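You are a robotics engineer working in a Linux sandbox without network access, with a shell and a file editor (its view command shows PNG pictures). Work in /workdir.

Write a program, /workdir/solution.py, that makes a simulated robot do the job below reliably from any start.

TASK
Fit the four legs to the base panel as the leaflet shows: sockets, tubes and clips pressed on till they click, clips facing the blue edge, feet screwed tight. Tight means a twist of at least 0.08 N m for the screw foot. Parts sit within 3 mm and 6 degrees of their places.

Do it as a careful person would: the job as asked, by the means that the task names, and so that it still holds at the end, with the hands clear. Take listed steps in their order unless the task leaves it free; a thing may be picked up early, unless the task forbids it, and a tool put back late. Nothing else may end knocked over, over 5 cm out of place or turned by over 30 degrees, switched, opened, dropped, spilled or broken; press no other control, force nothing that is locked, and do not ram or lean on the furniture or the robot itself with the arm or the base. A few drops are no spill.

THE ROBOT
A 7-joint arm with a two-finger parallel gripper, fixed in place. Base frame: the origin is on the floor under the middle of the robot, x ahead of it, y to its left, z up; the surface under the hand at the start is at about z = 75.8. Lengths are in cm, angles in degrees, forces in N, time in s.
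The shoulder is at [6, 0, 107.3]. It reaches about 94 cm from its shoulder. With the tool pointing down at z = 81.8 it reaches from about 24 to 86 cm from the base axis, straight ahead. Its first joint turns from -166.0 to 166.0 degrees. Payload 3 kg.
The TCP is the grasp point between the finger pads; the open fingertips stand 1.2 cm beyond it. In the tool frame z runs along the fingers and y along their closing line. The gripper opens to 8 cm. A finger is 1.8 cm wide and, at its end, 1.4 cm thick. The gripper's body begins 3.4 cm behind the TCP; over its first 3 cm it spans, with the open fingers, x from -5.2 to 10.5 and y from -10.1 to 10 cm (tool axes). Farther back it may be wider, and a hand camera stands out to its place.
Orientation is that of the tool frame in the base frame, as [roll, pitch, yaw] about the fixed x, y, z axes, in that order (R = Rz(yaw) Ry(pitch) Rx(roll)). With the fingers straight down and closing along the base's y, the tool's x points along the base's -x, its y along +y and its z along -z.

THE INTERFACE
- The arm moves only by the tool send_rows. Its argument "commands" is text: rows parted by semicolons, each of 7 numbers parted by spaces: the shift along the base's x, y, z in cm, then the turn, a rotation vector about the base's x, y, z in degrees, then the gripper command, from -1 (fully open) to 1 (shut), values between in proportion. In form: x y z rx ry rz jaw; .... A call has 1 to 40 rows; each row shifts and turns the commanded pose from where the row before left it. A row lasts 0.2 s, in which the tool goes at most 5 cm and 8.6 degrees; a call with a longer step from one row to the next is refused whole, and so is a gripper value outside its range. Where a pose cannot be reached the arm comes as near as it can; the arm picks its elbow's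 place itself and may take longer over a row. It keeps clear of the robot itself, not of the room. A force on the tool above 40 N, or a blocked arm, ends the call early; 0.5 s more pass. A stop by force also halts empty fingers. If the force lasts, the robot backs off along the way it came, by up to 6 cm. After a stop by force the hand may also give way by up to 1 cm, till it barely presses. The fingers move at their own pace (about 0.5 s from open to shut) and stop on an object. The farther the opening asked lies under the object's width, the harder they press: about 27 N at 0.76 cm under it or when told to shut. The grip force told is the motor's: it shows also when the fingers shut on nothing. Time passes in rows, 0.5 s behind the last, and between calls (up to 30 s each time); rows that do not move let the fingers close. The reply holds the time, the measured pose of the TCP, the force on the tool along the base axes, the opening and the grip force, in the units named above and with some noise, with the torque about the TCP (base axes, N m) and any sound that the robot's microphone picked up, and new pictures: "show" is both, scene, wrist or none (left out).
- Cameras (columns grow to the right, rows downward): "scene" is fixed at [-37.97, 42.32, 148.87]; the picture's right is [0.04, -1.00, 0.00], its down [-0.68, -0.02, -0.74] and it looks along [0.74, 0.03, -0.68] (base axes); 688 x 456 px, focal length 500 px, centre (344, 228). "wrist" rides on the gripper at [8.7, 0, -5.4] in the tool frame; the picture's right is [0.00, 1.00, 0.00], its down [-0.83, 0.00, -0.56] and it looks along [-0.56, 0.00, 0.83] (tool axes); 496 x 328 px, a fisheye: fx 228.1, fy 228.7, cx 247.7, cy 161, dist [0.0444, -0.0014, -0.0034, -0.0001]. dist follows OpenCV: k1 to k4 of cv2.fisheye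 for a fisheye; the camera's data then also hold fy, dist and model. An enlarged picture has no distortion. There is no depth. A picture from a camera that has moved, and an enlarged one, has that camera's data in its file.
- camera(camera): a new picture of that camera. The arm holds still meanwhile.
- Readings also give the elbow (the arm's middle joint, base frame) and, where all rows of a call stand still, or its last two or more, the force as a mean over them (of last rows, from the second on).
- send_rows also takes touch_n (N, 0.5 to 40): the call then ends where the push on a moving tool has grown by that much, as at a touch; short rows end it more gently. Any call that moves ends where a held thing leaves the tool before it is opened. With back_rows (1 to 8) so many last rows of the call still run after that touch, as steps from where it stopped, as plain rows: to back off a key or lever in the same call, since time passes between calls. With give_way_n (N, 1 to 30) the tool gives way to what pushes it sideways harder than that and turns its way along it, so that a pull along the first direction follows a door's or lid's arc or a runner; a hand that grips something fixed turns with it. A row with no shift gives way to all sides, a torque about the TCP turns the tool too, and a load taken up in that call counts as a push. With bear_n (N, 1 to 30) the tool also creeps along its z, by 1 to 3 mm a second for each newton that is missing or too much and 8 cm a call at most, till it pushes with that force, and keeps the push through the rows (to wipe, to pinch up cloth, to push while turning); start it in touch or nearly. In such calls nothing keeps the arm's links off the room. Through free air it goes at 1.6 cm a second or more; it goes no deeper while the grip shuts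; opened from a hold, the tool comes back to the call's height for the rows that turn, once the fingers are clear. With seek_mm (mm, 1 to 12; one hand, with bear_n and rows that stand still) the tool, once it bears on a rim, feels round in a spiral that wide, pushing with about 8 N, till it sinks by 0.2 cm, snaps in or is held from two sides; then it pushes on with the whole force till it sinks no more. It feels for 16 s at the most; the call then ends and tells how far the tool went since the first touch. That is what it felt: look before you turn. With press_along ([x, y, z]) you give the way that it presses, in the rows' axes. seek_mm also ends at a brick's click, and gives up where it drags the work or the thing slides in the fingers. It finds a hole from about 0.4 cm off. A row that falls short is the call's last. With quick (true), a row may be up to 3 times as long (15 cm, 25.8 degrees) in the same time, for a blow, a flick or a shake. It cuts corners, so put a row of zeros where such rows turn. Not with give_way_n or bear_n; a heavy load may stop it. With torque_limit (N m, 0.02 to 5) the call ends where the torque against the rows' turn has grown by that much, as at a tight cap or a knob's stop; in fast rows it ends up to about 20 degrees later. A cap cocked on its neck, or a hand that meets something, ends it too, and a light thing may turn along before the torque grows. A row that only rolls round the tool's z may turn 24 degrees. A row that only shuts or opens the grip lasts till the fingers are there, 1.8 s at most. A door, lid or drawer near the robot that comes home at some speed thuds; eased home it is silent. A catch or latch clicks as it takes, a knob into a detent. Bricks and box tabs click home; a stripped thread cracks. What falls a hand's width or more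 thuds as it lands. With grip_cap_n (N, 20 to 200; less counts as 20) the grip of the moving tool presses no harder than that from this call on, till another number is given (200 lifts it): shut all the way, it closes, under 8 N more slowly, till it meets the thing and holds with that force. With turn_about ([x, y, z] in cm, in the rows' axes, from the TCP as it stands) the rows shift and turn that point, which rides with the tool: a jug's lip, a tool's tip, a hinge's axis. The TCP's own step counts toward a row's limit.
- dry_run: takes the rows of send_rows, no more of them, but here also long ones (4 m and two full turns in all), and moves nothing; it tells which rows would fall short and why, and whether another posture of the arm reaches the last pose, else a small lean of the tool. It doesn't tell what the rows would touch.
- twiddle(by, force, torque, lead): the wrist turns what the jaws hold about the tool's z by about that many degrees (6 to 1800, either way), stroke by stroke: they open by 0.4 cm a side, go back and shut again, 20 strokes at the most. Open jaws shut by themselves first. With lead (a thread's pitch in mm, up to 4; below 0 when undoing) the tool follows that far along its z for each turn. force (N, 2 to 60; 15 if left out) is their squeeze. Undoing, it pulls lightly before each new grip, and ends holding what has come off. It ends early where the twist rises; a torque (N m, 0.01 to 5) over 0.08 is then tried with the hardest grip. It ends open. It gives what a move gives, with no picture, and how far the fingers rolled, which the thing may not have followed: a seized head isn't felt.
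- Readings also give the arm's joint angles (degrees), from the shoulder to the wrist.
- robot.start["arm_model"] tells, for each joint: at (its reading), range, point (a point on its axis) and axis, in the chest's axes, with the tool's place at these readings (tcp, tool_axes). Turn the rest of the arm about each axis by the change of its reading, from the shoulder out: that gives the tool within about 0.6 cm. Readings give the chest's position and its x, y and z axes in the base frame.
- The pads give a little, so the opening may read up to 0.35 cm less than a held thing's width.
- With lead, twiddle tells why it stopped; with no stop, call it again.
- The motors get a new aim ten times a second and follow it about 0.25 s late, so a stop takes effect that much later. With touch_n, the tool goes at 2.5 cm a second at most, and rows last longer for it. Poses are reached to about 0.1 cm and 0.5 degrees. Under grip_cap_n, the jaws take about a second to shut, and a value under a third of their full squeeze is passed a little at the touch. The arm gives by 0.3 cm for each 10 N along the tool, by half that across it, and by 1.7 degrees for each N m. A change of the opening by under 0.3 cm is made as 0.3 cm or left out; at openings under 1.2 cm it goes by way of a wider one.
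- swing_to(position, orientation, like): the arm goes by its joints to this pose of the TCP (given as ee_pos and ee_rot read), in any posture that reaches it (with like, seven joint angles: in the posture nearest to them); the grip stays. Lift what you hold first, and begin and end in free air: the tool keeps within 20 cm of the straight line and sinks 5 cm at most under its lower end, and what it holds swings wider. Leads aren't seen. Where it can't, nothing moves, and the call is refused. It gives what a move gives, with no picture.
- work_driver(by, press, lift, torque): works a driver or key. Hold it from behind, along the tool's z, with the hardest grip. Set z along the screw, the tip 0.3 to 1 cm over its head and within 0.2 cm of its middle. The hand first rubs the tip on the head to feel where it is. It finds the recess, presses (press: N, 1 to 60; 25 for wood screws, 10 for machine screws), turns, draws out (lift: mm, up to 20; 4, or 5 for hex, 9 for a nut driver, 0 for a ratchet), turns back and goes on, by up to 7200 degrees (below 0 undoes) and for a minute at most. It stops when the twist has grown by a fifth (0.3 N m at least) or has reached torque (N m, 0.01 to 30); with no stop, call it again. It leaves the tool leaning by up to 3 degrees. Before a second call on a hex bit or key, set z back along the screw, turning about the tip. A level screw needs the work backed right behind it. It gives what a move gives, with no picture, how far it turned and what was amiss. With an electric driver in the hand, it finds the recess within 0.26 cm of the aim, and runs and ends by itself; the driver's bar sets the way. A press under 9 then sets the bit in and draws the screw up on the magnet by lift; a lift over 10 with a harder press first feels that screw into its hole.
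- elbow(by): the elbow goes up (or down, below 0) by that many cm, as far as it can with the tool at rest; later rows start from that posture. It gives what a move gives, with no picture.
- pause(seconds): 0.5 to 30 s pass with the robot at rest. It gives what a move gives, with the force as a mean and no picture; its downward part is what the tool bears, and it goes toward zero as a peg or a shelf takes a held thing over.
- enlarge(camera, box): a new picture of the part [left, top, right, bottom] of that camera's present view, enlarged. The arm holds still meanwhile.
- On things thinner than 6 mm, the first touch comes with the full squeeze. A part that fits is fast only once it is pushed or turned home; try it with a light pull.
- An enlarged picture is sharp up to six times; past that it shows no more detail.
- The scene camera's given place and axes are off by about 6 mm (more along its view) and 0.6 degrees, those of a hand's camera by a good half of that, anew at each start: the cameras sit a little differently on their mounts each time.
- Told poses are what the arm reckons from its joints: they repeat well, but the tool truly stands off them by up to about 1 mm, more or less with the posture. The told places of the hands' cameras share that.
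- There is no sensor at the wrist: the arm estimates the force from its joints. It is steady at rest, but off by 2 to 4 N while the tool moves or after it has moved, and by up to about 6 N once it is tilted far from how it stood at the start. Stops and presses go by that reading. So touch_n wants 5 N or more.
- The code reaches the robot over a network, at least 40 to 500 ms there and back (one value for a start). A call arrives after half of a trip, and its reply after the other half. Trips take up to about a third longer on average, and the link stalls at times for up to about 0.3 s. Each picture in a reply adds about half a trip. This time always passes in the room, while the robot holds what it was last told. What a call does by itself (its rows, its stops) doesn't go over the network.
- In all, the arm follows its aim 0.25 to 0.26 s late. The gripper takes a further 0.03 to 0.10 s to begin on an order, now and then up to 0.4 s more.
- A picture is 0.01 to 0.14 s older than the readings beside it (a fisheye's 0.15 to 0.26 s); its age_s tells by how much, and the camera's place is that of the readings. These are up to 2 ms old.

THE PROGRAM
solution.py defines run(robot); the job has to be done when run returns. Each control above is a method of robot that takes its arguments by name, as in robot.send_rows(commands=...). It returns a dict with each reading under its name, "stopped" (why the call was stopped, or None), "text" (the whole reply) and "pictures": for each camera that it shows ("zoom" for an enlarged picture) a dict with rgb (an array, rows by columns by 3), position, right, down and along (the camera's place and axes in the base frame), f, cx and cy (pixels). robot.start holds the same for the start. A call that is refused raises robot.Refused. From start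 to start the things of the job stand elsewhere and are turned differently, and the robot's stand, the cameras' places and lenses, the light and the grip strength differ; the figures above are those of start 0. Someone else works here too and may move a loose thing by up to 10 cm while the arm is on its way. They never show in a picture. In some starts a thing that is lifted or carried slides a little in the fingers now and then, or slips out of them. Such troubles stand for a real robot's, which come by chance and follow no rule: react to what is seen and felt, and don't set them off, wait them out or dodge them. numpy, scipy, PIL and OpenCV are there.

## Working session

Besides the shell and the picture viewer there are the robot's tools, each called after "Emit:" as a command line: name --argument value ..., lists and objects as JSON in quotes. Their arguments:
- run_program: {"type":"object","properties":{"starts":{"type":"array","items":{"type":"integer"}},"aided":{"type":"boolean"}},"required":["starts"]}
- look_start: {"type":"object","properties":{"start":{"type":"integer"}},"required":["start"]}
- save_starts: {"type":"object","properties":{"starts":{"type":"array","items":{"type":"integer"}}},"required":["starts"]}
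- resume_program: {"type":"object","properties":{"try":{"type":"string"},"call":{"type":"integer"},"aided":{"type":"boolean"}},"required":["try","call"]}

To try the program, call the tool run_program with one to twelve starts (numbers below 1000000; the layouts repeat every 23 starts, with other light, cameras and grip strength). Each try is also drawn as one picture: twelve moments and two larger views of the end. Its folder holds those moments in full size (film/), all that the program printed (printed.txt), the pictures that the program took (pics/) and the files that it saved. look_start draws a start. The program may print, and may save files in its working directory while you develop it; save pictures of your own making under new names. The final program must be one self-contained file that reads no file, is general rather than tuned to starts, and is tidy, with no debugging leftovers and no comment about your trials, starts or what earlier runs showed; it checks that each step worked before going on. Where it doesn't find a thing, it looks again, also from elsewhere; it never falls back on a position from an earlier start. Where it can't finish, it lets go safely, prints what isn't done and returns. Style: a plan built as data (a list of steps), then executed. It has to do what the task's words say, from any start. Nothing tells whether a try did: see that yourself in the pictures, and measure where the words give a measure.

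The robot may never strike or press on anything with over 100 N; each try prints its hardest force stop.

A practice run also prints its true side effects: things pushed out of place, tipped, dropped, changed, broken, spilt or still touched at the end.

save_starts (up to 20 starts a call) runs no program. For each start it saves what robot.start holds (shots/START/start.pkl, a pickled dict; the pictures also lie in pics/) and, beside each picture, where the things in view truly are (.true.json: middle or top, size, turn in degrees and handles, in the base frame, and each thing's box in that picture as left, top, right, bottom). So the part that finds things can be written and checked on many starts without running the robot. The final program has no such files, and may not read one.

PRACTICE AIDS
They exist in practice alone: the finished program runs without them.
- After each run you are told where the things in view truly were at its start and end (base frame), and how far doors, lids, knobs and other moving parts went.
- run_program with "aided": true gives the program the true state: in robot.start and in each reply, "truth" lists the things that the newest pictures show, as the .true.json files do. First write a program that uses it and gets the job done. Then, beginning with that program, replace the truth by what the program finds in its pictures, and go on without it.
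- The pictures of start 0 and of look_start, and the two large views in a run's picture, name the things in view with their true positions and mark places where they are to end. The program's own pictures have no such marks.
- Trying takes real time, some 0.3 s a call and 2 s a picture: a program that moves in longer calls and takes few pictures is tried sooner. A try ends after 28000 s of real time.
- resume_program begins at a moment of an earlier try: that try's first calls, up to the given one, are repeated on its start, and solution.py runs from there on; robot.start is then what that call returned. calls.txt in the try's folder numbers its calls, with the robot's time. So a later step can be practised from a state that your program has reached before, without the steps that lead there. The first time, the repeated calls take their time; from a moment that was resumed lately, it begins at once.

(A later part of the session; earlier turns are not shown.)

```bash
cd /workdir; cat src/00_base.py src/10_shapes.py src/20_view.py
```

```text
"""Fits four legs (socket, tube, clip, screw foot) to a base panel.

The hand camera is calibrated on the panel's holes, the table is surveyed, and a list of steps is
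worked off. Each step looks at its part, plans a grip, measures the part in the hand, fits it and
checks the result. Lengths are in cm, forces in N, angles in degrees; poses are 4 x 4 matrices.
"""
import heapq
import itertools
import math
from collections.abc import Callable
from contextlib import suppress
from dataclasses import dataclass, replace
from functools import cached_property, lru_cache

import cv2
import numpy as np
from scipy.ndimage import minimum_filter
from scipy.optimize import least_squares
from scipy.sparse.csgraph import dijkstra
from scipy.spatial import cKDTree
from scipy.spatial.transform import Rotation

TABLE_Z = 74.0
PANEL_Z = 75.8
X, Y, Z = np.eye(3)

# Panel frame: origin on its top, amid the legs; x leads away from the blue edge.
LEG_PLACES = np.array([[8.2, 15.0, 0], [8.2, -15.0, 0], [-8.2, 15.0, 0], [-8.2, -15.0, 0]])
PEG_PLACES = np.array([[a, b, 0] for a in (-1.6, 1.6) for b in (-1.6, 1.6)])
HOLE_PLACES = (LEG_PLACES[:, None] + PEG_PLACES).reshape(-1, 3)


class Trouble(Exception):
    """An action did not work out; the step may be tried again."""


class Refusal(Trouble):
    """The robot refused a call; nothing has moved."""


# ---------------------------------------------------------------- geometry

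def unit(v):
    v = np.asarray(v, float)
    return v / np.maximum(np.linalg.norm(v, axis=-1, keepdims=True), 1e-12)


def pose(position=(0, 0, 0), rotation=None):
    result = np.eye(4)
    result[:3, 3] = position
    if rotation is not None:
        result[:3, :3] = rotation
    return result


def shift(x=0.0, y=0.0, z=0.0):
    return pose((x, y, z))


def turn(axis, degrees):
    return pose(rotation=Rotation.from_rotvec(unit(axis) * math.radians(degrees)).as_matrix())


def twist(vector):
    """The pose for a shift and a rotation vector (radians)."""
    return pose(vector[:3], Rotation.from_rotvec(vector[3:6]).as_matrix())


def frame(position, z_axis, x_hint):
    z_axis = unit(z_axis)
    y_axis = unit(np.cross(z_axis, x_hint))
    return pose(position, np.column_stack([np.cross(y_axis, z_axis), y_axis, z_axis]))


def inverse(matrix):
    return np.linalg.inv(matrix)


def apply(matrix, points):
    return np.asarray(points, float) @ np.swapaxes(matrix[..., :3, :3], -1, -2) + (
        matrix[:3, 3] if matrix.ndim == 2 else matrix[..., None, :3, 3])


def moved(matrix, offset):
    result = np.array(matrix)
    result[..., :3, 3] += offset
    return result


def heading(degrees):
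    return np.array([math.cos(math.radians(degrees)), math.sin(math.radians(degrees)), 0.0])


def bearing(vector):
    return math.degrees(math.atan2(vector[1], vector[0]))


def angle_between(a, b):
    return np.degrees(np.arccos(np.clip(np.sum(unit(a) * unit(b), axis=-1), -1, 1)))


def roll_pitch_yaw(matrix):
    yaw = bearing(matrix[:3, 0])
    rest = turn(Z, -yaw) @ matrix
    return [bearing([rest[1, 1], -rest[1, 2]]), bearing([rest[0, 0], -rest[2, 0]]), yaw]


def difference(start, end):
    """Shift and rotation vector (degrees, base axes) that lead from one pose to another."""
    rotation = Rotation.from_matrix(end[:3, :3] @ start[:3, :3].T)
    return end[:3, 3] - start[:3, 3], np.degrees(rotation.as_rotvec())


# ---------------------------------------------------------------- shapes

class Solid:
    """A box, or a cylinder about its z, less any hollows."""

    def __init__(self, low, high, is_round=False, hollows=(), at=None):
        low, high = np.array(low, float), np.array(high, float)
        self.pose = (np.eye(4) if at is None else at) @ pose((low + high) / 2)
        self.back = inverse(self.pose)
        self.half, self.is_round, self.hollows = (high - low) / 2, is_round, hollows

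    def distance(self, points):
        local = np.abs(apply(self.back, points))
        if self.is_round:
            gaps = [np.hypot(local[..., 0], local[..., 1]) - self.half[0], local[..., 2] - self.half[2]]
        else:
            gaps = [local[..., axis] - self.half[axis] for axis in range(3)]
        distance = np.sqrt(sum(np.maximum(gap, 0) ** 2 for gap in gaps))
        distance += np.minimum(np.maximum.reduce(gaps), 0)
        for hollow in self.hollows:
            distance = np.maximum(distance, -hollow.distance(points))
        return distance

    def span(self, eye, rays):
        """How far along each ray the outer form is entered and left."""
        start, way = apply(self.back, eye), rays @ self.pose[:3, :3]
        way = np.where(np.abs(way) < 1e-9, 1e-9, way)
        first, second = (-self.half - start) / way, (self.half - start) / way
        enter, leave = np.minimum(first, second), np.maximum(first, second)
        if not self.is_round:
            return enter.max(-1), leave.min(-1)
        square = (way[..., :2] ** 2).sum(-1)
        middle = -(way[..., :2] @ start[:2]) / square
        root = middle ** 2 - (start[:2] @ start[:2] - self.half[0] ** 2) / square
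        reach = np.where(root > 0, np.sqrt(np.abs(root)), -1e6)
        return np.maximum(middle - reach, enter[..., 2]), np.minimum(middle + reach, leave[..., 2])

    def hit(self, eye, rays):
        enter, leave = self.span(eye, rays)
        gaps = [hollow.span(eye, rays) for hollow in self.hollows]
        for gap_start, gap_end in gaps * len(gaps):
            enter = np.where((gap_start <= enter) & (enter < gap_end), gap_end, enter)
        return np.where((enter < leave) & (leave > 0), enter, np.inf)

    def skin(self, spacing):
        """Points all over the surface."""
        ticks = [np.linspace(-h, h, int(np.ceil(2 * h / spacing)) + 1) for h in self.half]
        points = np.stack(np.meshgrid(*ticks, indexing="ij"), -1).reshape(-1, 3)
        points = points[(np.abs(points) > self.half - 1e-6).any(1)]
        if self.is_round:
            points[:, :2] = unit(points[:, :2]) * np.abs(points[:, :2]).max(1, keepdims=True)
        points = apply(self.pose, points)
        return points[self.distance(points) < 0.01]


def cylinder(radius, bottom, top, hollows=(), at=None):
    return Solid((-radius, -radius, bottom), (radius, radius, top), True, hollows, at)


def rim(radius, z, at=(0, 0, 0), arc=(0, 360), spacing=0.3):
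    """Points and tangents along a level circle."""
    count = max(8, int(math.radians(arc[1] - arc[0]) * radius / spacing))
    angles = np.radians(arc[0] + (arc[1] - arc[0]) * (np.arange(count) + 0.5) / count)
    c, s, zero = np.cos(angles), np.sin(angles), np.zeros(count)
    return np.column_stack([radius * c + at[0], radius * s + at[1], zero + z, -s, c, zero])


def line(start, end, spacing=0.3):
    start, end = np.array(start, float), np.array(end, float)
    count = max(2, int(np.linalg.norm(end - start) / spacing))
    points = start + (end - start) * ((np.arange(count) + 1) / (count + 1))[:, None]
    return np.hstack([points, np.tile(unit(end - start), (count, 1))])


def box_edges(low, high, spacing=0.3):
    corners = list(itertools.product(*zip(low, high)))
    return [line(a, b, spacing) for a, b in itertools.combinations(corners, 2)
            if sum(p != q for p, q in zip(a, b)) == 1]


class Shape:
    """Solids for clearance and sight, with the edges and round flanks that pictures show."""

    def __init__(self, name, solids, edges=(), flanks=(), shade="any"):
        self.name, self.solids, self.flanks, self.shade = name, solids, flanks, shade
        self.edges = np.vstack(edges) if len(edges) else np.zeros((0, 6))
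        corners = np.vstack([apply(solid.pose, solid.half * list(itertools.product((-1, 1), repeat=3)))
                             for solid in solids])
        self.bounds = Solid(corners.min(0), corners.max(0))
        self.middle = self.bounds.pose[:3, 3]

    def distance(self, points):
        return np.minimum.reduce([solid.distance(points) for solid in self.solids])

    def hit(self, eye, rays):
        return np.minimum.reduce([solid.hit(eye, rays) for solid in self.solids])

    @cached_property
    def skin(self):
        return np.vstack([solid.skin(0.6) for solid in self.solids])


SOCKET_HEIGHT, PEG_LENGTH, SOCKET_FLOOR = 3.9, 1.1, 1.5
TUBE_LENGTH, TUBE_RADIUS = 11.5, 1.55
CLIP_HEIGHT = 2.4
FOOT_HEIGHT, STEM_LENGTH = 5.2, 2.6
BLOCK_HEIGHT = 3.2

SOCKET = Shape(
    "socket",
    [Solid((-2.8, -2.8, PEG_LENGTH), (2.8, 2.8, SOCKET_FLOOR)),
     cylinder(2.05, SOCKET_FLOOR, SOCKET_HEIGHT, [cylinder(1.63, 1.0, 4.5), cylinder(1.8, 3.65, 4.5)])]
    + [cylinder(0.38, 0, PEG_LENGTH, at=pose(place)) for place in PEG_PLACES]
    + [Solid((2.0, -0.11, SOCKET_FLOOR), (2.5, 0.11, 3.0), at=turn(Z, a)) for a in (45, 135, 225, 315)],
    box_edges((-2.78, -2.78, 1.17), (2.78, 2.78, 1.46))
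    + [rim(2.04, SOCKET_HEIGHT), rim(1.8, SOCKET_HEIGHT), rim(1.63, 3.6, spacing=0.6)],
    [(2.04, SOCKET_FLOOR, SOCKET_HEIGHT)], "grey")

# The tube's threaded mouth is on top.
TUBE = Shape(
    "tube",
    [cylinder(TUBE_RADIUS, 0, TUBE_LENGTH, [cylinder(1.07, 8, 12), cylinder(1.23, TUBE_LENGTH - 0.16, 12)])],
    [rim(1.53, 0.05), rim(1.545, TUBE_LENGTH - 0.04), rim(1.07, TUBE_LENGTH - 0.16), rim(1.23, TUBE_LENGTH)],
    [(1.535, 0, TUBE_LENGTH)], "black")

# The clip's gap opens along its x; the plate is on the other side.
CLIP = Shape(
    "clip",
    [cylinder(2.04, 0, CLIP_HEIGHT, [cylinder(1.64, -1, 3), Solid((0, -0.93, -1), (3, 0.93, 3))]),
     Solid((-3.0, -2.3, 0), (-2.6, 2.3, CLIP_HEIGHT)), Solid((-2.6, -0.69, 0.3), (-1.9, 0.69, 2.1))],
    box_edges((-2.98, -2.28, 0.03), (-2.62, 2.28, 2.37))
    + [rim(radius, z, arc=(31, 329)) for radius in (1.64, 2.04) for z in (0, CLIP_HEIGHT)]
    + [line((1.42, side * 0.82, z), (1.77, side * 1.02, z), 0.12) for side in (-1, 1) for z in (0, CLIP_HEIGHT)],
    [(2.04, 0, CLIP_HEIGHT)], "white")

FOOT = Shape(
    "foot",
    [cylinder(0.85, 0, 0.25), cylinder(1.0, 0.25, STEM_LENGTH), cylinder(1.58, STEM_LENGTH, 4.0),
     cylinder(2.65, 4.0, FOOT_HEIGHT - 0.05)],
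    [rim(0.85, 0.03), rim(1.58, STEM_LENGTH + 0.03), rim(2.65, 4.0), rim(2.65, FOOT_HEIGHT - 0.1)],
    [(1.0, 0.3, STEM_LENGTH), (1.58, STEM_LENGTH, 4.0), (2.65, 4.0, FOOT_HEIGHT)], "black")

BLOCK = Shape(
    "block", [Solid((-14, -3.3, 0), (14, 3.3, BLOCK_HEIGHT))],
    box_edges((-14, -3.3, 0), (14, 3.3, BLOCK_HEIGHT), 0.6), shade="wood")

PANEL = Shape(
    "panel",
    [Solid((-14.3, -20, -1.8), (13.2, 20, 0)), Solid((-17.3, -1.5, -1.8), (-13.3, 1.5, 0.9))]
    + [Solid((12.1, y - 1.5, -1.8), (16.3, y + 1.5, 0.9)) for y in (-6.1, 6.1)])

HOLES = Shape("holes", [Solid((-4, -4, -1), (4, 4, 0))], [rim(0.41, 0, place, spacing=0.15) for place in PEG_PLACES])

# The leaflet leans back on its stand; its lower edge and its view from above make it out.
LEAN = shift(z=0.5) @ turn(Y, 30)
LEAFLET = Shape(
    "leaflet", [Solid((0, -21.2, 0), (0.3, 21.2, 30.2), at=LEAN), Solid((0, -21.2, 0), (19, 21.2, 0.4)),
                Solid((7, -21.2, 0), (19, 21.2, 10))],
    [line(apply(LEAN, (0, *start)), apply(LEAN, (0, *end)), spacing) for start, end, spacing in (
        ((-6.3, 2.1), (-19.0, 2.1), 0.4), ((-6.3, 10.85), (-19.0, 10.85), 0.4), ((-6.3, 2.1), (-6.3, 10.85), 0.4),
        ((-19.0, 2.1), (-19.0, 10.85), 0.4), ((-21.0, 0.1), (21.0, 0.1), 1.0))])

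# The room in the panel's frame: the table's top and what lies behind and beside it.
TABLE_X, TABLE_Y = (-21.0, 54.0), (-65.0, 65.0)
OVER_TABLE = Shape("table", [Solid((TABLE_X[0], TABLE_Y[0], -10), (TABLE_X[1], TABLE_Y[1], 100))])
WALLS = Shape("walls", [Solid((55, -150, -80), (80, 150, 150)), Solid((-150, -110, -80), (80, -74, 150))])


# The hand in the tool's frame, with room to spare and as the camera sees it. A finger's y counts from its pad.
FINGER = [((-0.9, 0, -0.9), (0.9, 1.5, 1.2)), ((-1.0, 0.4, -1.7), (1.0, 2.0, -0.9)),
          ((-1.1, 0.8, -3.4), (1.1, 2.6, -1.7))]
HAND_BODY = [
    Solid((-2.1, -10.1, -6.0), (2.1, 10.1, -3.4)), Solid((-3.0, -10.2, -11.5), (3.0, 10.2, -6.0)),
    Solid((-5.2, -2.2, -8.8), (-2.7, 2.2, -4.2)), Solid((7.5, -1.5, -8.3), (11.1, 1.5, -4.4)),
    Solid((3.0, -0.7, -10.3), (7.5, 0.7, -6.3)), Solid((-3.5, -9.1, -16.0), (3.5, 0, -10.0)),
    cylinder(4.6, -14.0, -10.0), cylinder(5.0, -28.0, -14.0)]
SEEN_FINGER = [((-0.9, 0, -0.7), (0.9, 1.4, 0.95)), ((-1.0, 0.8, -1.7), (1.0, 2.2, -0.7)),
               ((-1.05, 1.15, -3.5), (1.05, 2.7, -1.7))]
SEEN_BODY = [Solid((-1.7, -10.1, -6.0), (1.7, 10.1, -3.45))]


def fingers(opening, boxes):
    return [Solid(*box, at=turn(Z, side) @ shift(y=opening / 2)) for side in (0, 180) for box in boxes]


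# The hand camera in the tool's frame (right, down, along), and its fisheye lens.
CAMERA = pose((8.7, 0, -5.4), np.array([[0, 1, 0], [-0.827, 0, -0.562], [-0.562, 0, 0.827]]).T)


@dataclass(eq=False)
class Thing:
    shape: Shape
    pose: np.ndarray
    score: float = 1.0
    fitted: bool = False
    ends_known: bool = False
    failures: int = 0

    @property
    def middle(self):
        return apply(self.pose, self.shape.middle)

    @property
    def base(self):
        """The height of its lowest point."""
        return apply(self.pose, self.shape.skin)[:, 2].min()

    def distance(self, points):
        return self.shape.distance(apply(inverse(self.pose), points))

    def hit(self, eye, rays):
        return self.shape.hit(apply(inverse(self.pose), eye), rays @ self.pose[:3, :3])


# ---------------------------------------------------------------- pictures

class View:
    """One picture with its camera. `mount` corrects the told place of the camera."""

    def __init__(self, picture, mount=None, tool=None, opening=8.0):
        self.rgb = np.asarray(picture["rgb"])
        self.told = pose(picture["position"], np.column_stack(
            [picture["right"], picture["down"], picture["along"]]))
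        self.focal = float(picture["f"])
        self.centre = np.array([picture["cx"], picture["cy"]], float) - 0.3
        self.tool, self.opening = tool, opening
        self.set_mount(np.eye(4) if mount is None else mount)
        smooth = cv2.GaussianBlur(self.rgb.astype(np.float32), (0, 0), 0.8)
        self.log_rgb = np.log(smooth + 12.0)

    def set_mount(self, mount):
        self.camera = self.told @ mount
        self.eye = self.camera[:3, 3]

    def project(self, points):
        local = (points - self.eye) @ self.camera[:3, :3]
        return self.focal * local[..., :2] / np.maximum(local[..., 2:], 1e-3) + self.centre

    def depth(self, points):
        return (points - self.eye) @ self.camera[:3, 2]

    def on_level(self, pixels, z):
        """Where the rays through these pixels meet the level z."""
        flat = (np.atleast_2d(pixels) - self.centre) / self.focal
        rays = np.column_stack([flat, np.ones(len(flat))]) @ self.camera[:3, :3].T
        return self.eye + rays * ((z - self.eye[2]) / np.minimum(rays[:, 2], -1e-3))[:, None]

    def inside(self, pixels, border=3):
        rows, columns = self.rgb.shape[:2]
        return ((pixels > border) & (pixels < [columns - 1 - border, rows - 1 - border])).all(-1)

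    @cached_property
    def hand_depth(self):
        """The depth of the hand at each pixel; infinite where it is not in the picture."""
        rows, columns = self.rgb.shape[:2]
        pixels = np.stack(np.meshgrid(np.arange(2, columns + 2, 4), np.arange(2, rows + 2, 4)), -1)
        rays = np.dstack([(pixels - self.centre) / self.focal, np.ones(pixels.shape[:2])]) @ self.camera[:3, :3].T
        hand = Thing(Shape("hand", fingers(self.opening, SEEN_FINGER) + SEEN_BODY), self.tool)
        depth = minimum_filter(hand.hit(self.eye, rays), 2 * int(self.focal / 600 + 1) + 1)
        return depth.repeat(4, 0).repeat(4, 1)[:rows, :columns].astype(np.float32)

    def shows(self, points):
        pixels, depth = self.project(points), self.depth(points)
        inside = self.inside(pixels) & (depth > 1)
        columns, rows = np.moveaxis(np.where(inside[..., None], pixels, 0).astype(int), -1, 0)
        return inside & (depth < self.hand_depth[rows, columns] - 0.1)

    @cached_property
    def gradient(self):
        """The slope of brightness or warmth at sharp edges; soft shadows are left out."""
        best = np.zeros(self.rgb.shape[:2] + (2,), np.float32)
        for image in (self.log_rgb[..., 0], 0.8 * cv2.GaussianBlur(warmth(self.log_rgb), (0, 0), 0.7)):
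            fine = np.dstack([cv2.Scharr(image, -1, 1, 0), cv2.Scharr(image, -1, 0, 1)]) / 32
            soft = cv2.GaussianBlur(fine, (0, 0), 3.0)
            share = ((fine - soft) * fine).sum(-1) / ((fine ** 2).sum(-1) + 1e-9)
            fine *= np.clip(1.8 * share, 0, 1)[..., None]
            best = np.where(((fine ** 2).sum(-1) > (best ** 2).sum(-1))[..., None], fine, best)
        return best

    @cached_property
    def faint(self):
        """The slope at which an edge counts by half."""
        return 0.006 + 4 * float(np.median(np.linalg.norm(self.gradient, axis=-1)))

    @cached_property
    def neutral(self):
        """The warmth of the bare table."""
        light = self.log_rgb[::4, ::4, 2]
        return float(np.percentile(warmth(self.log_rgb[::4, ::4])[light > np.percentile(light, 75)], 30))

    def strength(self, slope):
        return slope ** 2 / (slope ** 2 + self.faint ** 2)

    @cached_property
    def edge_maps(self):
        """Nearness to edges, for 16 directions from dark to light and then for 8 of either sense."""
        size = np.linalg.norm(self.gradient, axis=-1) + 1e-9
        strength = self.strength(size) * np.isinf(self.hand_depth)
        maps = []
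        for degrees in np.arange(16) * 22.5:
            along = np.maximum(self.gradient @ heading(degrees)[:2].astype(np.float32) / size, 0)
            edges = (255 * strength * np.clip(9 * along - 7.7, 0, 1)).astype(np.uint8)
            maps.append(cv2.GaussianBlur(cv2.dilate(edges, np.ones((2, 2))), (0, 0), 0.9))
        return np.array(maps + [np.maximum(maps[index], maps[index + 8]) for index in range(8)])


def sample(image, pixels):
    """Bilinear samples of an image at an array (rows, columns, 2) of places."""
    return cv2.remap(image, np.asarray(pixels, np.float32), None, cv2.INTER_LINEAR,
                     borderMode=cv2.BORDER_REPLICATE)


class Grid:
    """A level map; its rows run along the x of `origin` and its columns along the y."""

    def __init__(self, origin, x_range, y_range, step):
        self.origin, self.step = origin, step
        self.xs, self.ys = np.arange(*x_range, step), np.arange(*y_range, step)
        self.local = np.stack(np.meshgrid(self.xs, self.ys, [0.0], indexing="ij"), -1)[:, :, 0]

    def points(self, z):
        points = apply(self.origin, self.local)
        points[..., 2] = z
        return points

    def place(self, row, column, z):
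        return np.append(apply(self.origin, self.local[row, column])[:2], z)


def warmth(log_rgb):
    """High on wood, low on blue and whatever the brightness."""
    return log_rgb[..., 0] - log_rgb[..., 2]


def correlate(image, kernel):
    return cv2.filter2D(image.astype(np.float32), -1, kernel.astype(np.float32),
                        borderType=cv2.BORDER_CONSTANT)


def kernel_axes(radius, step, degrees=0.0):
    """Coordinates along and across a heading for the cells of a square kernel."""
    ticks = np.arange(-round(radius / step), round(radius / step) + 1) * step
    x, y = np.meshgrid(ticks, ticks, indexing="ij")
    c, s, _ = heading(degrees)
    return c * x + s * y, c * y - s * x


def averaging(mask):
    return mask / max(mask.sum(), 1)


def guess_panel(view):
    """Rough pose of the panel, a wooden oblong with a blue edge, and how well it matches."""
    grid = Grid(np.eye(4), (-50, 110), (-100, 110), 0.5)
    points = grid.points(PANEL_Z)
    pixels = view.project(points)
    seen = view.inside(pixels) & (view.depth(points) > 5)
    colour = sample(view.log_rgb, pixels)
    reach = np.hypot(points[..., 0], points[..., 1])
    near = seen & (reach > 35) & (reach < 90)
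    if near.sum() < 500:
        return None, 0.0
    tone, light = warmth(colour), colour.mean(-1)
    neutral = np.percentile(tone[near & (light > np.percentile(light[near], 60))], 30)
    wood = np.clip((tone - neutral - 0.2) / 0.2, 0, 1) * seen
    blue = np.clip((neutral - tone - 0.15) / 0.2, 0, 1) * seen
    best = (None, 0.0)
    for degrees in range(-180, 180, 4):
        u, v = kernel_axes(29, grid.step, degrees)
        top = (abs(u) < 13) & (abs(v) < 19.5)
        rim = (abs(u + 0.5) < 17.5) & (abs(v) < 23.5) & ((abs(u + 0.5) > 14.5) | (abs(v) > 21))
        edge = (abs(u + 14) < 1.0) & (abs(v) < 20)
        score = correlate(wood, averaging(top) - averaging(rim)) + correlate(blue, averaging(edge))
        score[(reach < 30) | (reach > 90)] = 0
        row, column = np.unravel_index(score.argmax(), score.shape)
        if score[row, column] > best[1]:
            best = (pose(grid.place(row, column, PANEL_Z)) @ turn(Z, degrees), float(score[row, column]))
    return best


def dark_dots(view):
    """Middles (pixels) of the small dark spots on wood."""
    size = max(9, int(view.focal * 2.4 / (view.eye[2] - PANEL_Z)) | 1)
    around = cv2.medianBlur(view.rgb, size).astype(np.float32) + 1
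    ratio = view.rgb[..., 0] / around[..., 0]
    spots = (ratio < 0.62) & (around[..., 0] > 1.3 * around[..., 2])
    count, labels, stats, _ = cv2.connectedComponentsWithStats(spots.astype(np.uint8))
    dots = []
    for label in range(1, count):
        if 4 < stats[label, cv2.CC_STAT_AREA] < 0.3 * size * size:
            rows, columns = np.nonzero(cv2.dilate((labels == label).astype(np.uint8), np.ones((3, 3))))
            weight = np.clip((0.85 - ratio[rows, columns]) / 0.3, 0, 1)
            dots.append([np.average(columns, weights=weight), np.average(rows, weights=weight)])
    return np.array(dots).reshape(-1, 2)


def match_holes(view, guess):
    """The panel pose near a guess that explains the most dark dots as holes, and their number."""
    pixels = dark_dots(view)
    best = (guess, 0, 0.0)
    for depth in (-1.0, 0.0, 1.0) if len(pixels) >= 6 else ():
        dots = view.on_level(pixels, PANEL_Z + depth) - depth * Z
        tree = cKDTree(dots)
        for degrees in np.arange(-12, 12.1, 1.0):
            turned = guess @ turn(Z, degrees)
            holes = apply(turned, HOLE_PLACES)
            offsets = (dots[:, None] - holes).reshape(-1, 3)
            offsets = offsets[np.linalg.norm(offsets, axis=1) < 8]
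            if len(offsets):
                misses = tree.query(holes + offsets[:, None])[0]
                votes = np.clip(1.2 - misses / 0.6, 0, 1).sum(1)
                top = votes.argmax()
                if votes[top] > best[2]:
                    best = (moved(turned, offsets[top]), int((misses[top] < 0.6).sum()), votes[top])
    return best[:2]


def calibrate(views, panel):
    """Camera mount and panel pose from the holes in several views, the residual and the count."""
    dots = [dark_dots(view) for view in views]
    state = np.zeros(10)

    def place(values):
        for view in views:
            view.set_mount(twist(values[:6]))
        return panel @ twist([*values[6:9], 0, 0, values[9]])

    def residuals(values, pairs):
        holes = apply(place(values), HOLE_PLACES)
        errors = [(view.project(holes[index]) - pixels).ravel() for view, index, pixels in pairs]
        return np.concatenate(errors + [values[:3] * 0.3, values[3:6] * 15, values[8:9] * 40])

    for gate in (1.2, 0.5, 0.2):
        holes = apply(place(state), HOLE_PLACES)
        pairs = []
        for view, pixels in zip(views, dots):
            if len(pixels):
                distance, nearest = cKDTree(view.on_level(pixels, holes[0, 2])).query(holes)
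                pairs.append((view, np.nonzero(distance < gate)[0], pixels[nearest[distance < gate]]))
        solution = least_squares(residuals, state, loss="soft_l1", f_scale=0.3, args=(pairs,))
        state = solution.x
    used = sum(len(index) >= 6 for _, index, _ in pairs)
    return twist(state[:6]), place(state), float(np.std(solution.fun)), used
```

```bash
cd /workdir; cat src/30_fit.py src/35_find.py
```

```text
# ---------------------------------------------------------------- fitting shapes to pictures

def outline(shape, eye):
    """The edge points seen from `eye` (part's frame), their tangents, and which are its contour.

    At a contour point the cross product of sight line and tangent points off the part.
    """
    rows = [shape.edges]
    for radius, bottom, top in shape.flanks:
        if math.hypot(eye[0], eye[1]) > 1.02 * radius:
            aside = math.degrees(math.acos(radius / math.hypot(eye[0], eye[1])))
            for foot in radius * heading(bearing(eye) + aside), radius * heading(bearing(eye) - aside):
                if shape.distance(foot + (bottom + top) / 2 * Z) < 0.05:
                    rows.append(line(foot + bottom * Z, foot + top * Z))
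    points, tangents = np.hsplit(np.vstack(rows), 2)
    normals = np.cross(unit(points - eye), tangents)
    left, right = (shape.hit(eye, unit(points + side * unit(normals) - eye)) for side in (0.07, -0.07))
    seen = (np.maximum(left, right) > np.linalg.norm(points - eye, axis=1) - 0.25)
    seen &= (np.linalg.norm(normals, axis=1) > 0.3) & (np.isfinite(left) | np.isfinite(right))
    tangents = np.where(np.isinf(right)[:, None], -tangents, tangents)
    return points[seen], tangents[seen], (np.isinf(left) | np.isinf(right))[seen]


class Trace:
    """A thing's visible edge points in one view, with the picture's edges across each of them."""

    def __init__(self, thing, view, others, reach):
        points, tangents, contour = outline(thing.shape, apply(inverse(thing.pose), view.eye))
        points, tangents = apply(thing.pose, points), tangents @ thing.pose[:3, :3].T
        seen = view.shows(points) & ~hidden(points, view.eye, others)
        self.share = seen.sum() / max(len(seen), 1)
        self.points, tangents, self.contour = points[seen], tangents[seen], contour[seen]
        self.normals = unit(np.cross(self.points - view.eye, tangents))
        self.scale = view.focal / max(view.depth(thing.middle), 5)
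        self.offsets = np.arange(-math.ceil(reach * self.scale) - 1, math.ceil(reach * self.scale) + 2) / self.scale
        self.peaks = self.places = np.zeros((len(self.points), len(self.offsets) - 2))
        if not len(self.points):
            return
        pixels = view.project(self.points[:, None] + self.normals[:, None] * self.offsets[:, None])
        along = unit(view.project(self.points + 0.01 * tangents) - view.project(self.points))[:, None]
        across = along[..., ::-1] * [1, -1]
        across *= np.sign((across * (pixels[:, -1:] - pixels[:, :1])).sum(-1, keepdims=True))
        gradient = sum(sample(view.gradient, pixels + step * along) for step in (-1.2, 0, 1.2)) / 3
        slope = (gradient * across).sum(-1)
        signed = (self.contour & (thing.shape.shade == "black"))[:, None]
        slope = np.where(signed, np.maximum(slope, 0), np.abs(slope))
        before, here, after = slope[:, :-2], slope[:, 1:-1], slope[:, 2:]
        aligned = np.clip(5 * here / (np.linalg.norm(gradient, axis=-1)[:, 1:-1] + 1e-9) - 3.7, 0, 1)
        self.peaks = ((here >= before) & (here > after)) * view.strength(here) * aligned
        self.bold = np.sqrt(here / (here + 0.1))
        fraction = 0.5 * (before - after) / np.minimum(before - 2 * here + after, -1e-9)
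        self.places = self.offsets[1:-1] + np.clip(fraction, -0.5, 0.5) / self.scale

    def pull(self, shifts, spread):
        """Where the picture draws each point to, and how surely."""
        spread = max(spread, 0.8 / self.scale)
        votes = self.peaks * self.bold * np.exp(-0.5 * ((self.places - shifts[:, None]) / spread) ** 2)
        total = votes.sum(1) + 1e-9
        return (votes * self.places).sum(1) / total, total / (total + 0.12) / spread ** 2

    def support(self):
        slack = max(0.08, 1.2 / self.scale)
        return (self.peaks * np.exp(-0.5 * (self.places / slack) ** 4)).max(1)


def hidden(points, eye, things):
    """Which points lie behind one of the things."""
    distances = np.linalg.norm(points - eye, axis=1)
    rays, result = unit(points - eye), np.zeros(len(points), bool)
    for thing in things if len(points) else ():
        off_ray = np.linalg.norm(np.cross(thing.middle - eye, rays), axis=1)
        if off_ray.min() < np.linalg.norm(thing.shape.bounds.half):
            result |= thing.hit(eye, rays) < distances - 0.35
    return result


ON_LEVEL = (1.5, 1.5, 0.05, 0.4, 0.4, 30)


def fit(thing, views, others=(), freedom=ON_LEVEL, pivot=None, spreads=(0.3, 0.15, 0.08, 0.04)):
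    """The thing moved so that its edges match the views, with its score.

    `freedom` tells how far it is likely to shift and turn along the axes of `pivot`.
    """
    pivot = pose(thing.middle) if pivot is None else pivot
    back, start = inverse(pivot), thing.pose
    stiffness = np.diag(1 / np.append(freedom[:3], np.radians(freedom[3:])) ** 2)
    thing = replace(thing)
    for spread in spreads:
        traces = [Trace(thing, view, others, 2.5 * spread + 0.1) for view in views]
        traces = [trace for trace in traces if len(trace.points)]
        if not traces:
            break
        normals = np.vstack([trace.normals for trace in traces]) @ pivot[:3, :3]
        levers = apply(back, np.vstack([trace.points for trace in traces]))
        jacobian = np.hstack([normals, np.cross(levers, normals)])
        cuts = np.cumsum([len(trace.points) for trace in traces])[:-1]
        so_far = back @ thing.pose @ inverse(start) @ pivot
        so_far = np.append(so_far[:3, 3], Rotation.from_matrix(so_far[:3, :3]).as_rotvec())
        step = np.zeros(6)
        for _ in range(4):
            pulls = [trace.pull(shifts, spread) for trace, shifts in zip(traces, np.split(jacobian @ step, cuts))]
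            wanted, weights = np.hstack(pulls)
            weighted = jacobian.T * weights * 0.2
            step = np.linalg.solve(weighted @ jacobian + stiffness, weighted @ wanted - stiffness @ so_far)
        thing.pose = pivot @ twist(step) @ back @ thing.pose
    thing.score = match(thing, views, others)
    return thing


def match(thing, views, others=()):
    """The share of a thing's edges that the views show where they should be; coinciding ones count once."""
    found, expected = 0.0, 12.0
    for view in views:
        trace = Trace(thing, view, others, 0.15)
        if len(trace.points):
            weights = np.where(trace.contour, 1.0, 0.15 if thing.shape.shade == "black" else 0.7)
            flat = view.project(trace.points) / trace.scale
            weights /= cKDTree(flat).query_ball_point(flat, 0.2, return_length=True)
            found, expected = found + weights @ trace.support(), expected + weights.sum()
    return found / expected
# ---------------------------------------------------------------- finding things

COUNTS = {SOCKET: 4, TUBE: 4, CLIP: 2, FOOT: 4, BLOCK: 2}
TILE = 4.4
CONVINCING = 0.42

# The ranges of lightness and warmth, against the table's, that go with each shade.
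SHADES = {"black": ((-9, -0.45), (-9, 0.25)), "grey": ((-9, -0.4), (-9, 0.25)),
          "white": ((-0.45, 9), (-9, 0.25)), "wood": ((-9, 9), (0.25, 9))}

# The ways in which a thing can rest: a tilt, the headings to try with it, and how unusual it is.
RESTS = {
    SOCKET: [(turn(Y, 0), range(0, 90, 10), 0), (turn(Y, 180), range(0, 90, 10), 0.12),
             (turn(Y, 107), range(0, 360, 15), 0.1)],
    TUBE: [(turn(Y, 0), [0], 0.03), (turn(Y, 90), range(0, 180, 4), 0)],
    CLIP: [(turn(Y, 0), range(0, 360, 9), 0), (turn(Y, -90), range(0, 180, 10), 0.12),
           (turn(Y, 90), range(0, 180, 10), 0.12), (turn(Y, 5.5) @ turn(X, 90), range(0, 360, 12), 0.12)],
    FOOT: [(turn(Y, 0), [0], 0), (turn(Y, 180), [0], 0.05), (turn(Y, 67.5), range(0, 360, 10), 0)],
    BLOCK: [(turn(Y, 0), range(0, 180, 2), 0)]}


@lru_cache(maxsize=None)
def rests(shape):
    """For each way of resting, its poses with the middle over the origin and the base at z = 0."""
    ways = []
    for tilt, headings, oddness in RESTS[shape]:
        offset = -apply(tilt, shape.middle)
        offset[2] = -apply(tilt, shape.skin)[:, 2].min()
        ways.append((np.array([turn(Z, degrees) @ moved(tilt, offset) for degrees in headings]), oddness))
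    return ways


@lru_cache(maxsize=None)
def sketch(shape, direction):
    """A thinned outline as seen from afar: points, tangents, whether signed, and weights."""
    points, tangents, contour = outline(shape, shape.middle + 38 * unit(direction))
    weights = np.where(contour, 1.0, 0.0 if shape.shade == "black" else 0.7)
    kept = np.nonzero(weights)[0]
    kept = kept[::len(kept) // 60 + 1]
    return points[kept], tangents[kept], contour[kept] & (shape.shade == "black"), weights[kept]


def scan(shape, poses, views, radius, step=0.2):
    """Slides poses over their level; gives the thing whose outline lies best on the views' edges."""
    ticks = np.arange(-radius, radius + step / 2, step)
    shifts = np.stack(np.meshgrid(ticks, ticks, [0.0]), -1).reshape(-1, 3)
    middle = apply(poses[0], shape.middle)
    totals, counts = np.zeros((len(poses), len(shifts)), np.float32), np.full(len(poses), 25.0)
    for view in views:
        maps = view.edge_maps
        offsets = np.round(view.project(middle + shifts) - view.project(middle)).astype(np.int32)
        offsets = offsets[:, 0] + offsets[:, 1] * maps.shape[2]
        directions = np.round(7 * unit(apply(inverse(poses), [view.eye])[:, 0] - shape.middle))
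        for index, placed in enumerate(poses):
            points, tangents, signed, weights = sketch(shape, tuple(directions[index]))
            points, tangents = apply(placed, points), tangents @ placed[:3, :3].T
            pixels, seen = view.project(points), view.shows(points)
            along = view.project(points + 0.05 * tangents) - pixels
            bins = np.round(np.arctan2(along[:, 0], -along[:, 1]) * 8 / np.pi).astype(int) % 16
            cells = np.ravel_multi_index((np.where(signed, bins, 16 + bins % 8)[seen],
                                          *np.round(pixels[seen, ::-1]).astype(int).T), maps.shape)
            totals[index] += weights[seen].astype(np.float32) @ maps.take(cells[:, None] + offsets, mode="clip")
            counts[index] += weights[seen].sum()
    scores = totals / counts[:, None] / 255
    index, spot = np.unravel_index(scores.argmax(), scores.shape)
    return Thing(shape, moved(poses[index], shifts[spot]), float(scores[index, spot]))


def has_its_colour(thing, views, others=()):
    samples = []
    for view in views:
        points = apply(thing.pose, thing.shape.skin)
        points = points[view.shows(points) & ~hidden(points, view.eye, [thing, *others])]
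        ring = thing.middle + rim(np.linalg.norm(thing.shape.bounds.half) + 0.5, 0)[:, :3]
        ring = ring[view.shows(ring)]
        if len(points) > 20 and len(ring) > 10:
            inside, around = (sample(view.log_rgb, view.project(group)[None])[0] for group in (points, ring))
            samples.append([np.median(inside[:, 0]) - np.percentile(around[:, 0], 70),
                            np.median(warmth(inside)) - view.neutral])
    return bool(samples) and all(
        low < value < high for value, (low, high) in zip(np.median(samples, axis=0), SHADES[thing.shape.shade]))


def best_views(views, point, count=3):
    """The views that show the surroundings of a point best."""
    patch = point + [[0, 0, 0], [3, 3, 0], [3, -3, 0], [-3, 3, 0], [-3, -3, 0]]
    worth = [view.shows(patch).sum() - angle_between(view.eye - point, Z) / 60 for view in views]
    return [views[index] for index in np.argsort(worth)[::-1][:count] if worth[index] > 1.3]


def could_show(shape, views, point):
    """A quick test of whether a thing's colour and some edges are to be seen around a point."""
    patch = point + 0.25 * np.stack(np.meshgrid(range(-13, 14), range(-13, 14), [0]), -1)[:, :, 0]
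    pixels = views[0].project(patch)
    colour = sample(views[0].log_rgb, pixels)
    woody = warmth(colour) - views[0].neutral > 0.25
    if shape.shade == "wood":
        return woody.mean() > 0.25
    edges = views[0].strength(np.linalg.norm(sample(views[0].gradient, pixels), axis=-1)) > 0.5
    dark = colour[..., 0] < np.percentile(views[0].log_rgb[::8, ::8, 0], 70) - 0.5
    return edges.sum() > 15 and (~woody & (dark == (shape.shade != "white"))).sum() > 25


def distinct(things, apart):
    """The best of the things that lie at about the same place."""
    kept = []
    for thing in sorted(things, key=lambda thing: -thing.score):
        if all(np.linalg.norm(thing.middle - other.middle) > apart for other in kept):
            kept.append(thing)
    return kept


class Bench:
    """What is known to stand on the table."""

    def __init__(self, panel):
        self.panel = Thing(PANEL, panel, fitted=True)
        self.things = [self.panel, Thing(WALLS, panel, fitted=True)]

    def all_of(self, shape):
        return [thing for thing in self.things if thing.shape is shape]

    def besides(self, thing):
        return [other for other in self.things if other is not thing]

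    def missing(self, shape):
        return COUNTS[shape] - len(self.all_of(shape))

    def levels(self, shape, point, margin):
        """The heights at which a part may rest near a point: table, panel, block or a block's hole."""
        low = np.append(point[:2], TABLE_Z + 0.9)
        levels = [TABLE_Z] if self.panel.distance(low) > -0.85 else []
        if self.panel.distance(low) < margin:
            levels.append(PANEL_Z)
        if any(block.distance(low) < margin for block in self.all_of(BLOCK)) and shape is not BLOCK:
            levels.append(TABLE_Z + BLOCK_HEIGHT)
            if shape in (TUBE, FOOT):
                levels.append(TABLE_Z + BLOCK_HEIGHT - STEM_LENGTH)
        return levels

    def tiles(self):
        grid = Grid(self.panel.pose, (TABLE_X[0] + 1, TABLE_X[1]), (TABLE_Y[0] + 1, TABLE_Y[1]), TILE)
        points = grid.points(TABLE_Z).reshape(-1, 3)
        free = np.hypot(points[:, 0], points[:, 1]) < 102
        for leaflet in self.all_of(LEAFLET):
            free &= leaflet.distance(points) > 0.5
        return points[free]

    def find_leaflet(self, views):
        guesses = []
        for u, v in itertools.product(np.arange(18, 46, 4), np.arange(-32, 33, 4)):
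            base = self.panel.pose @ shift(u, v, TABLE_Z - PANEL_Z)
            poses = np.array([base @ turn(Z, degrees) for degrees in np.arange(-24, 24.1, 1.0)])
            guesses.append(scan(LEAFLET, poses, best_views(views, apply(base, (3, -13, 6)), 2), 2.0))
        fits = [fit(guess, views, freedom=(1.5, 1.5, 0.1, 0.3, 0.3, 5)) for guess in distinct(guesses, 1)[:6]]
        best = max(fits, key=lambda thing: thing.score)
        if best.score > CONVINCING:
            self.things.append(best)

    def refine(self, thing, views):
        """The thing fitted as lying on a level, or freely if that suits the views much better."""
        others = self.besides(thing)
        base = thing.base
        level = min(self.levels(thing.shape, thing.middle, 0.5), key=lambda z: abs(z - base))
        flat = fit(replace(thing, pose=moved(thing.pose, (level - base) * Z)), views, others)
        free = fit(thing, views, others, (1.5, 1.5, 0.5, 8, 8, 30))
        plausible = len(views) > 1 and -0.3 < free.base - TABLE_Z and abs(free.base - base) < 1.0
        return free if plausible and free.score > flat.score + 0.1 else flat

    def has_room_for(self, thing):
        u, v, _ = apply(inverse(self.panel.pose), thing.middle)
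        if not (TABLE_X[0] < u < TABLE_X[1] and TABLE_Y[0] + 1 < v < TABLE_Y[1] - 1):
            return False
        points = apply(thing.pose, thing.shape.skin)
        upright = thing.pose[2, 2] > 0.9 and thing.shape in (TUBE, FOOT)
        return all(np.mean(other.distance(points) < -0.15) < 0.04 and other.distance(thing.middle) > -0.15
                   and (other.shape in (PANEL, WALLS, LEAFLET, BLOCK) or thing.shape is BLOCK
                        or np.linalg.norm(other.middle - thing.middle) > 2.2)
                   for other in self.besides(thing) if not (upright and other.shape is BLOCK))

    def search(self, views, shapes):
        """Adds the missing things of these shapes that the views show."""
        tiles = [(point, best_views(views, point + 2.5 * Z)) for point in self.tiles()]
        found = []
        for shape in shapes:
            if self.missing(shape) <= 0:
                continue
            likely = [(point, seen) for point, seen in tiles if seen and could_show(shape, seen, point + 2.5 * Z)]
            for poses, oddness in rests(shape):
                guesses = [scan(shape, moved(poses, np.append(point[:2], level)), seen, TILE / 2)
                           for point, seen in likely for level in self.levels(shape, point, TILE / 2)]
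                guesses = [guess for guess in guesses if guess.score > 0.28 and self.has_room_for(guess) and any(
                    abs(level - guess.base) < 0.1 for level in self.levels(shape, guess.middle, 0.5))]
                for guess in distinct(guesses, 2)[:self.missing(shape) + 4]:
                    seen = best_views(views, guess.middle, 4)
                    thing = self.refine(guess, seen)
                    if thing.score - oddness > CONVINCING and has_its_colour(thing, seen, self.things):
                        found.append((thing.score - oddness, thing))
        for _, thing in sorted(found, key=lambda entry: -entry[0]):
            if self.missing(thing.shape) > 0 and self.has_room_for(thing):
                self.things.append(thing)

    def take_stock(self, views):
        """Brings the loose things up to date and looks for what is missing."""
        for thing in [thing for thing in self.things if thing.shape in COUNTS and not thing.fitted]:
            seen = [view for view in best_views(views, thing.middle, 4)
                    if Trace(thing, view, self.besides(thing), 0.1).share > 0.6]
            if seen:
                again = self.refine(thing, seen)
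                if again.score > max(CONVINCING, 0.7 * min(thing.score, 0.8)):
                    thing.pose = again.pose
                else:
                    self.things.remove(thing)
        if not self.all_of(LEAFLET):
            self.find_leaflet(views)
        self.search(views, [BLOCK])
        self.search(views, [SOCKET, TUBE, CLIP, FOOT])
```

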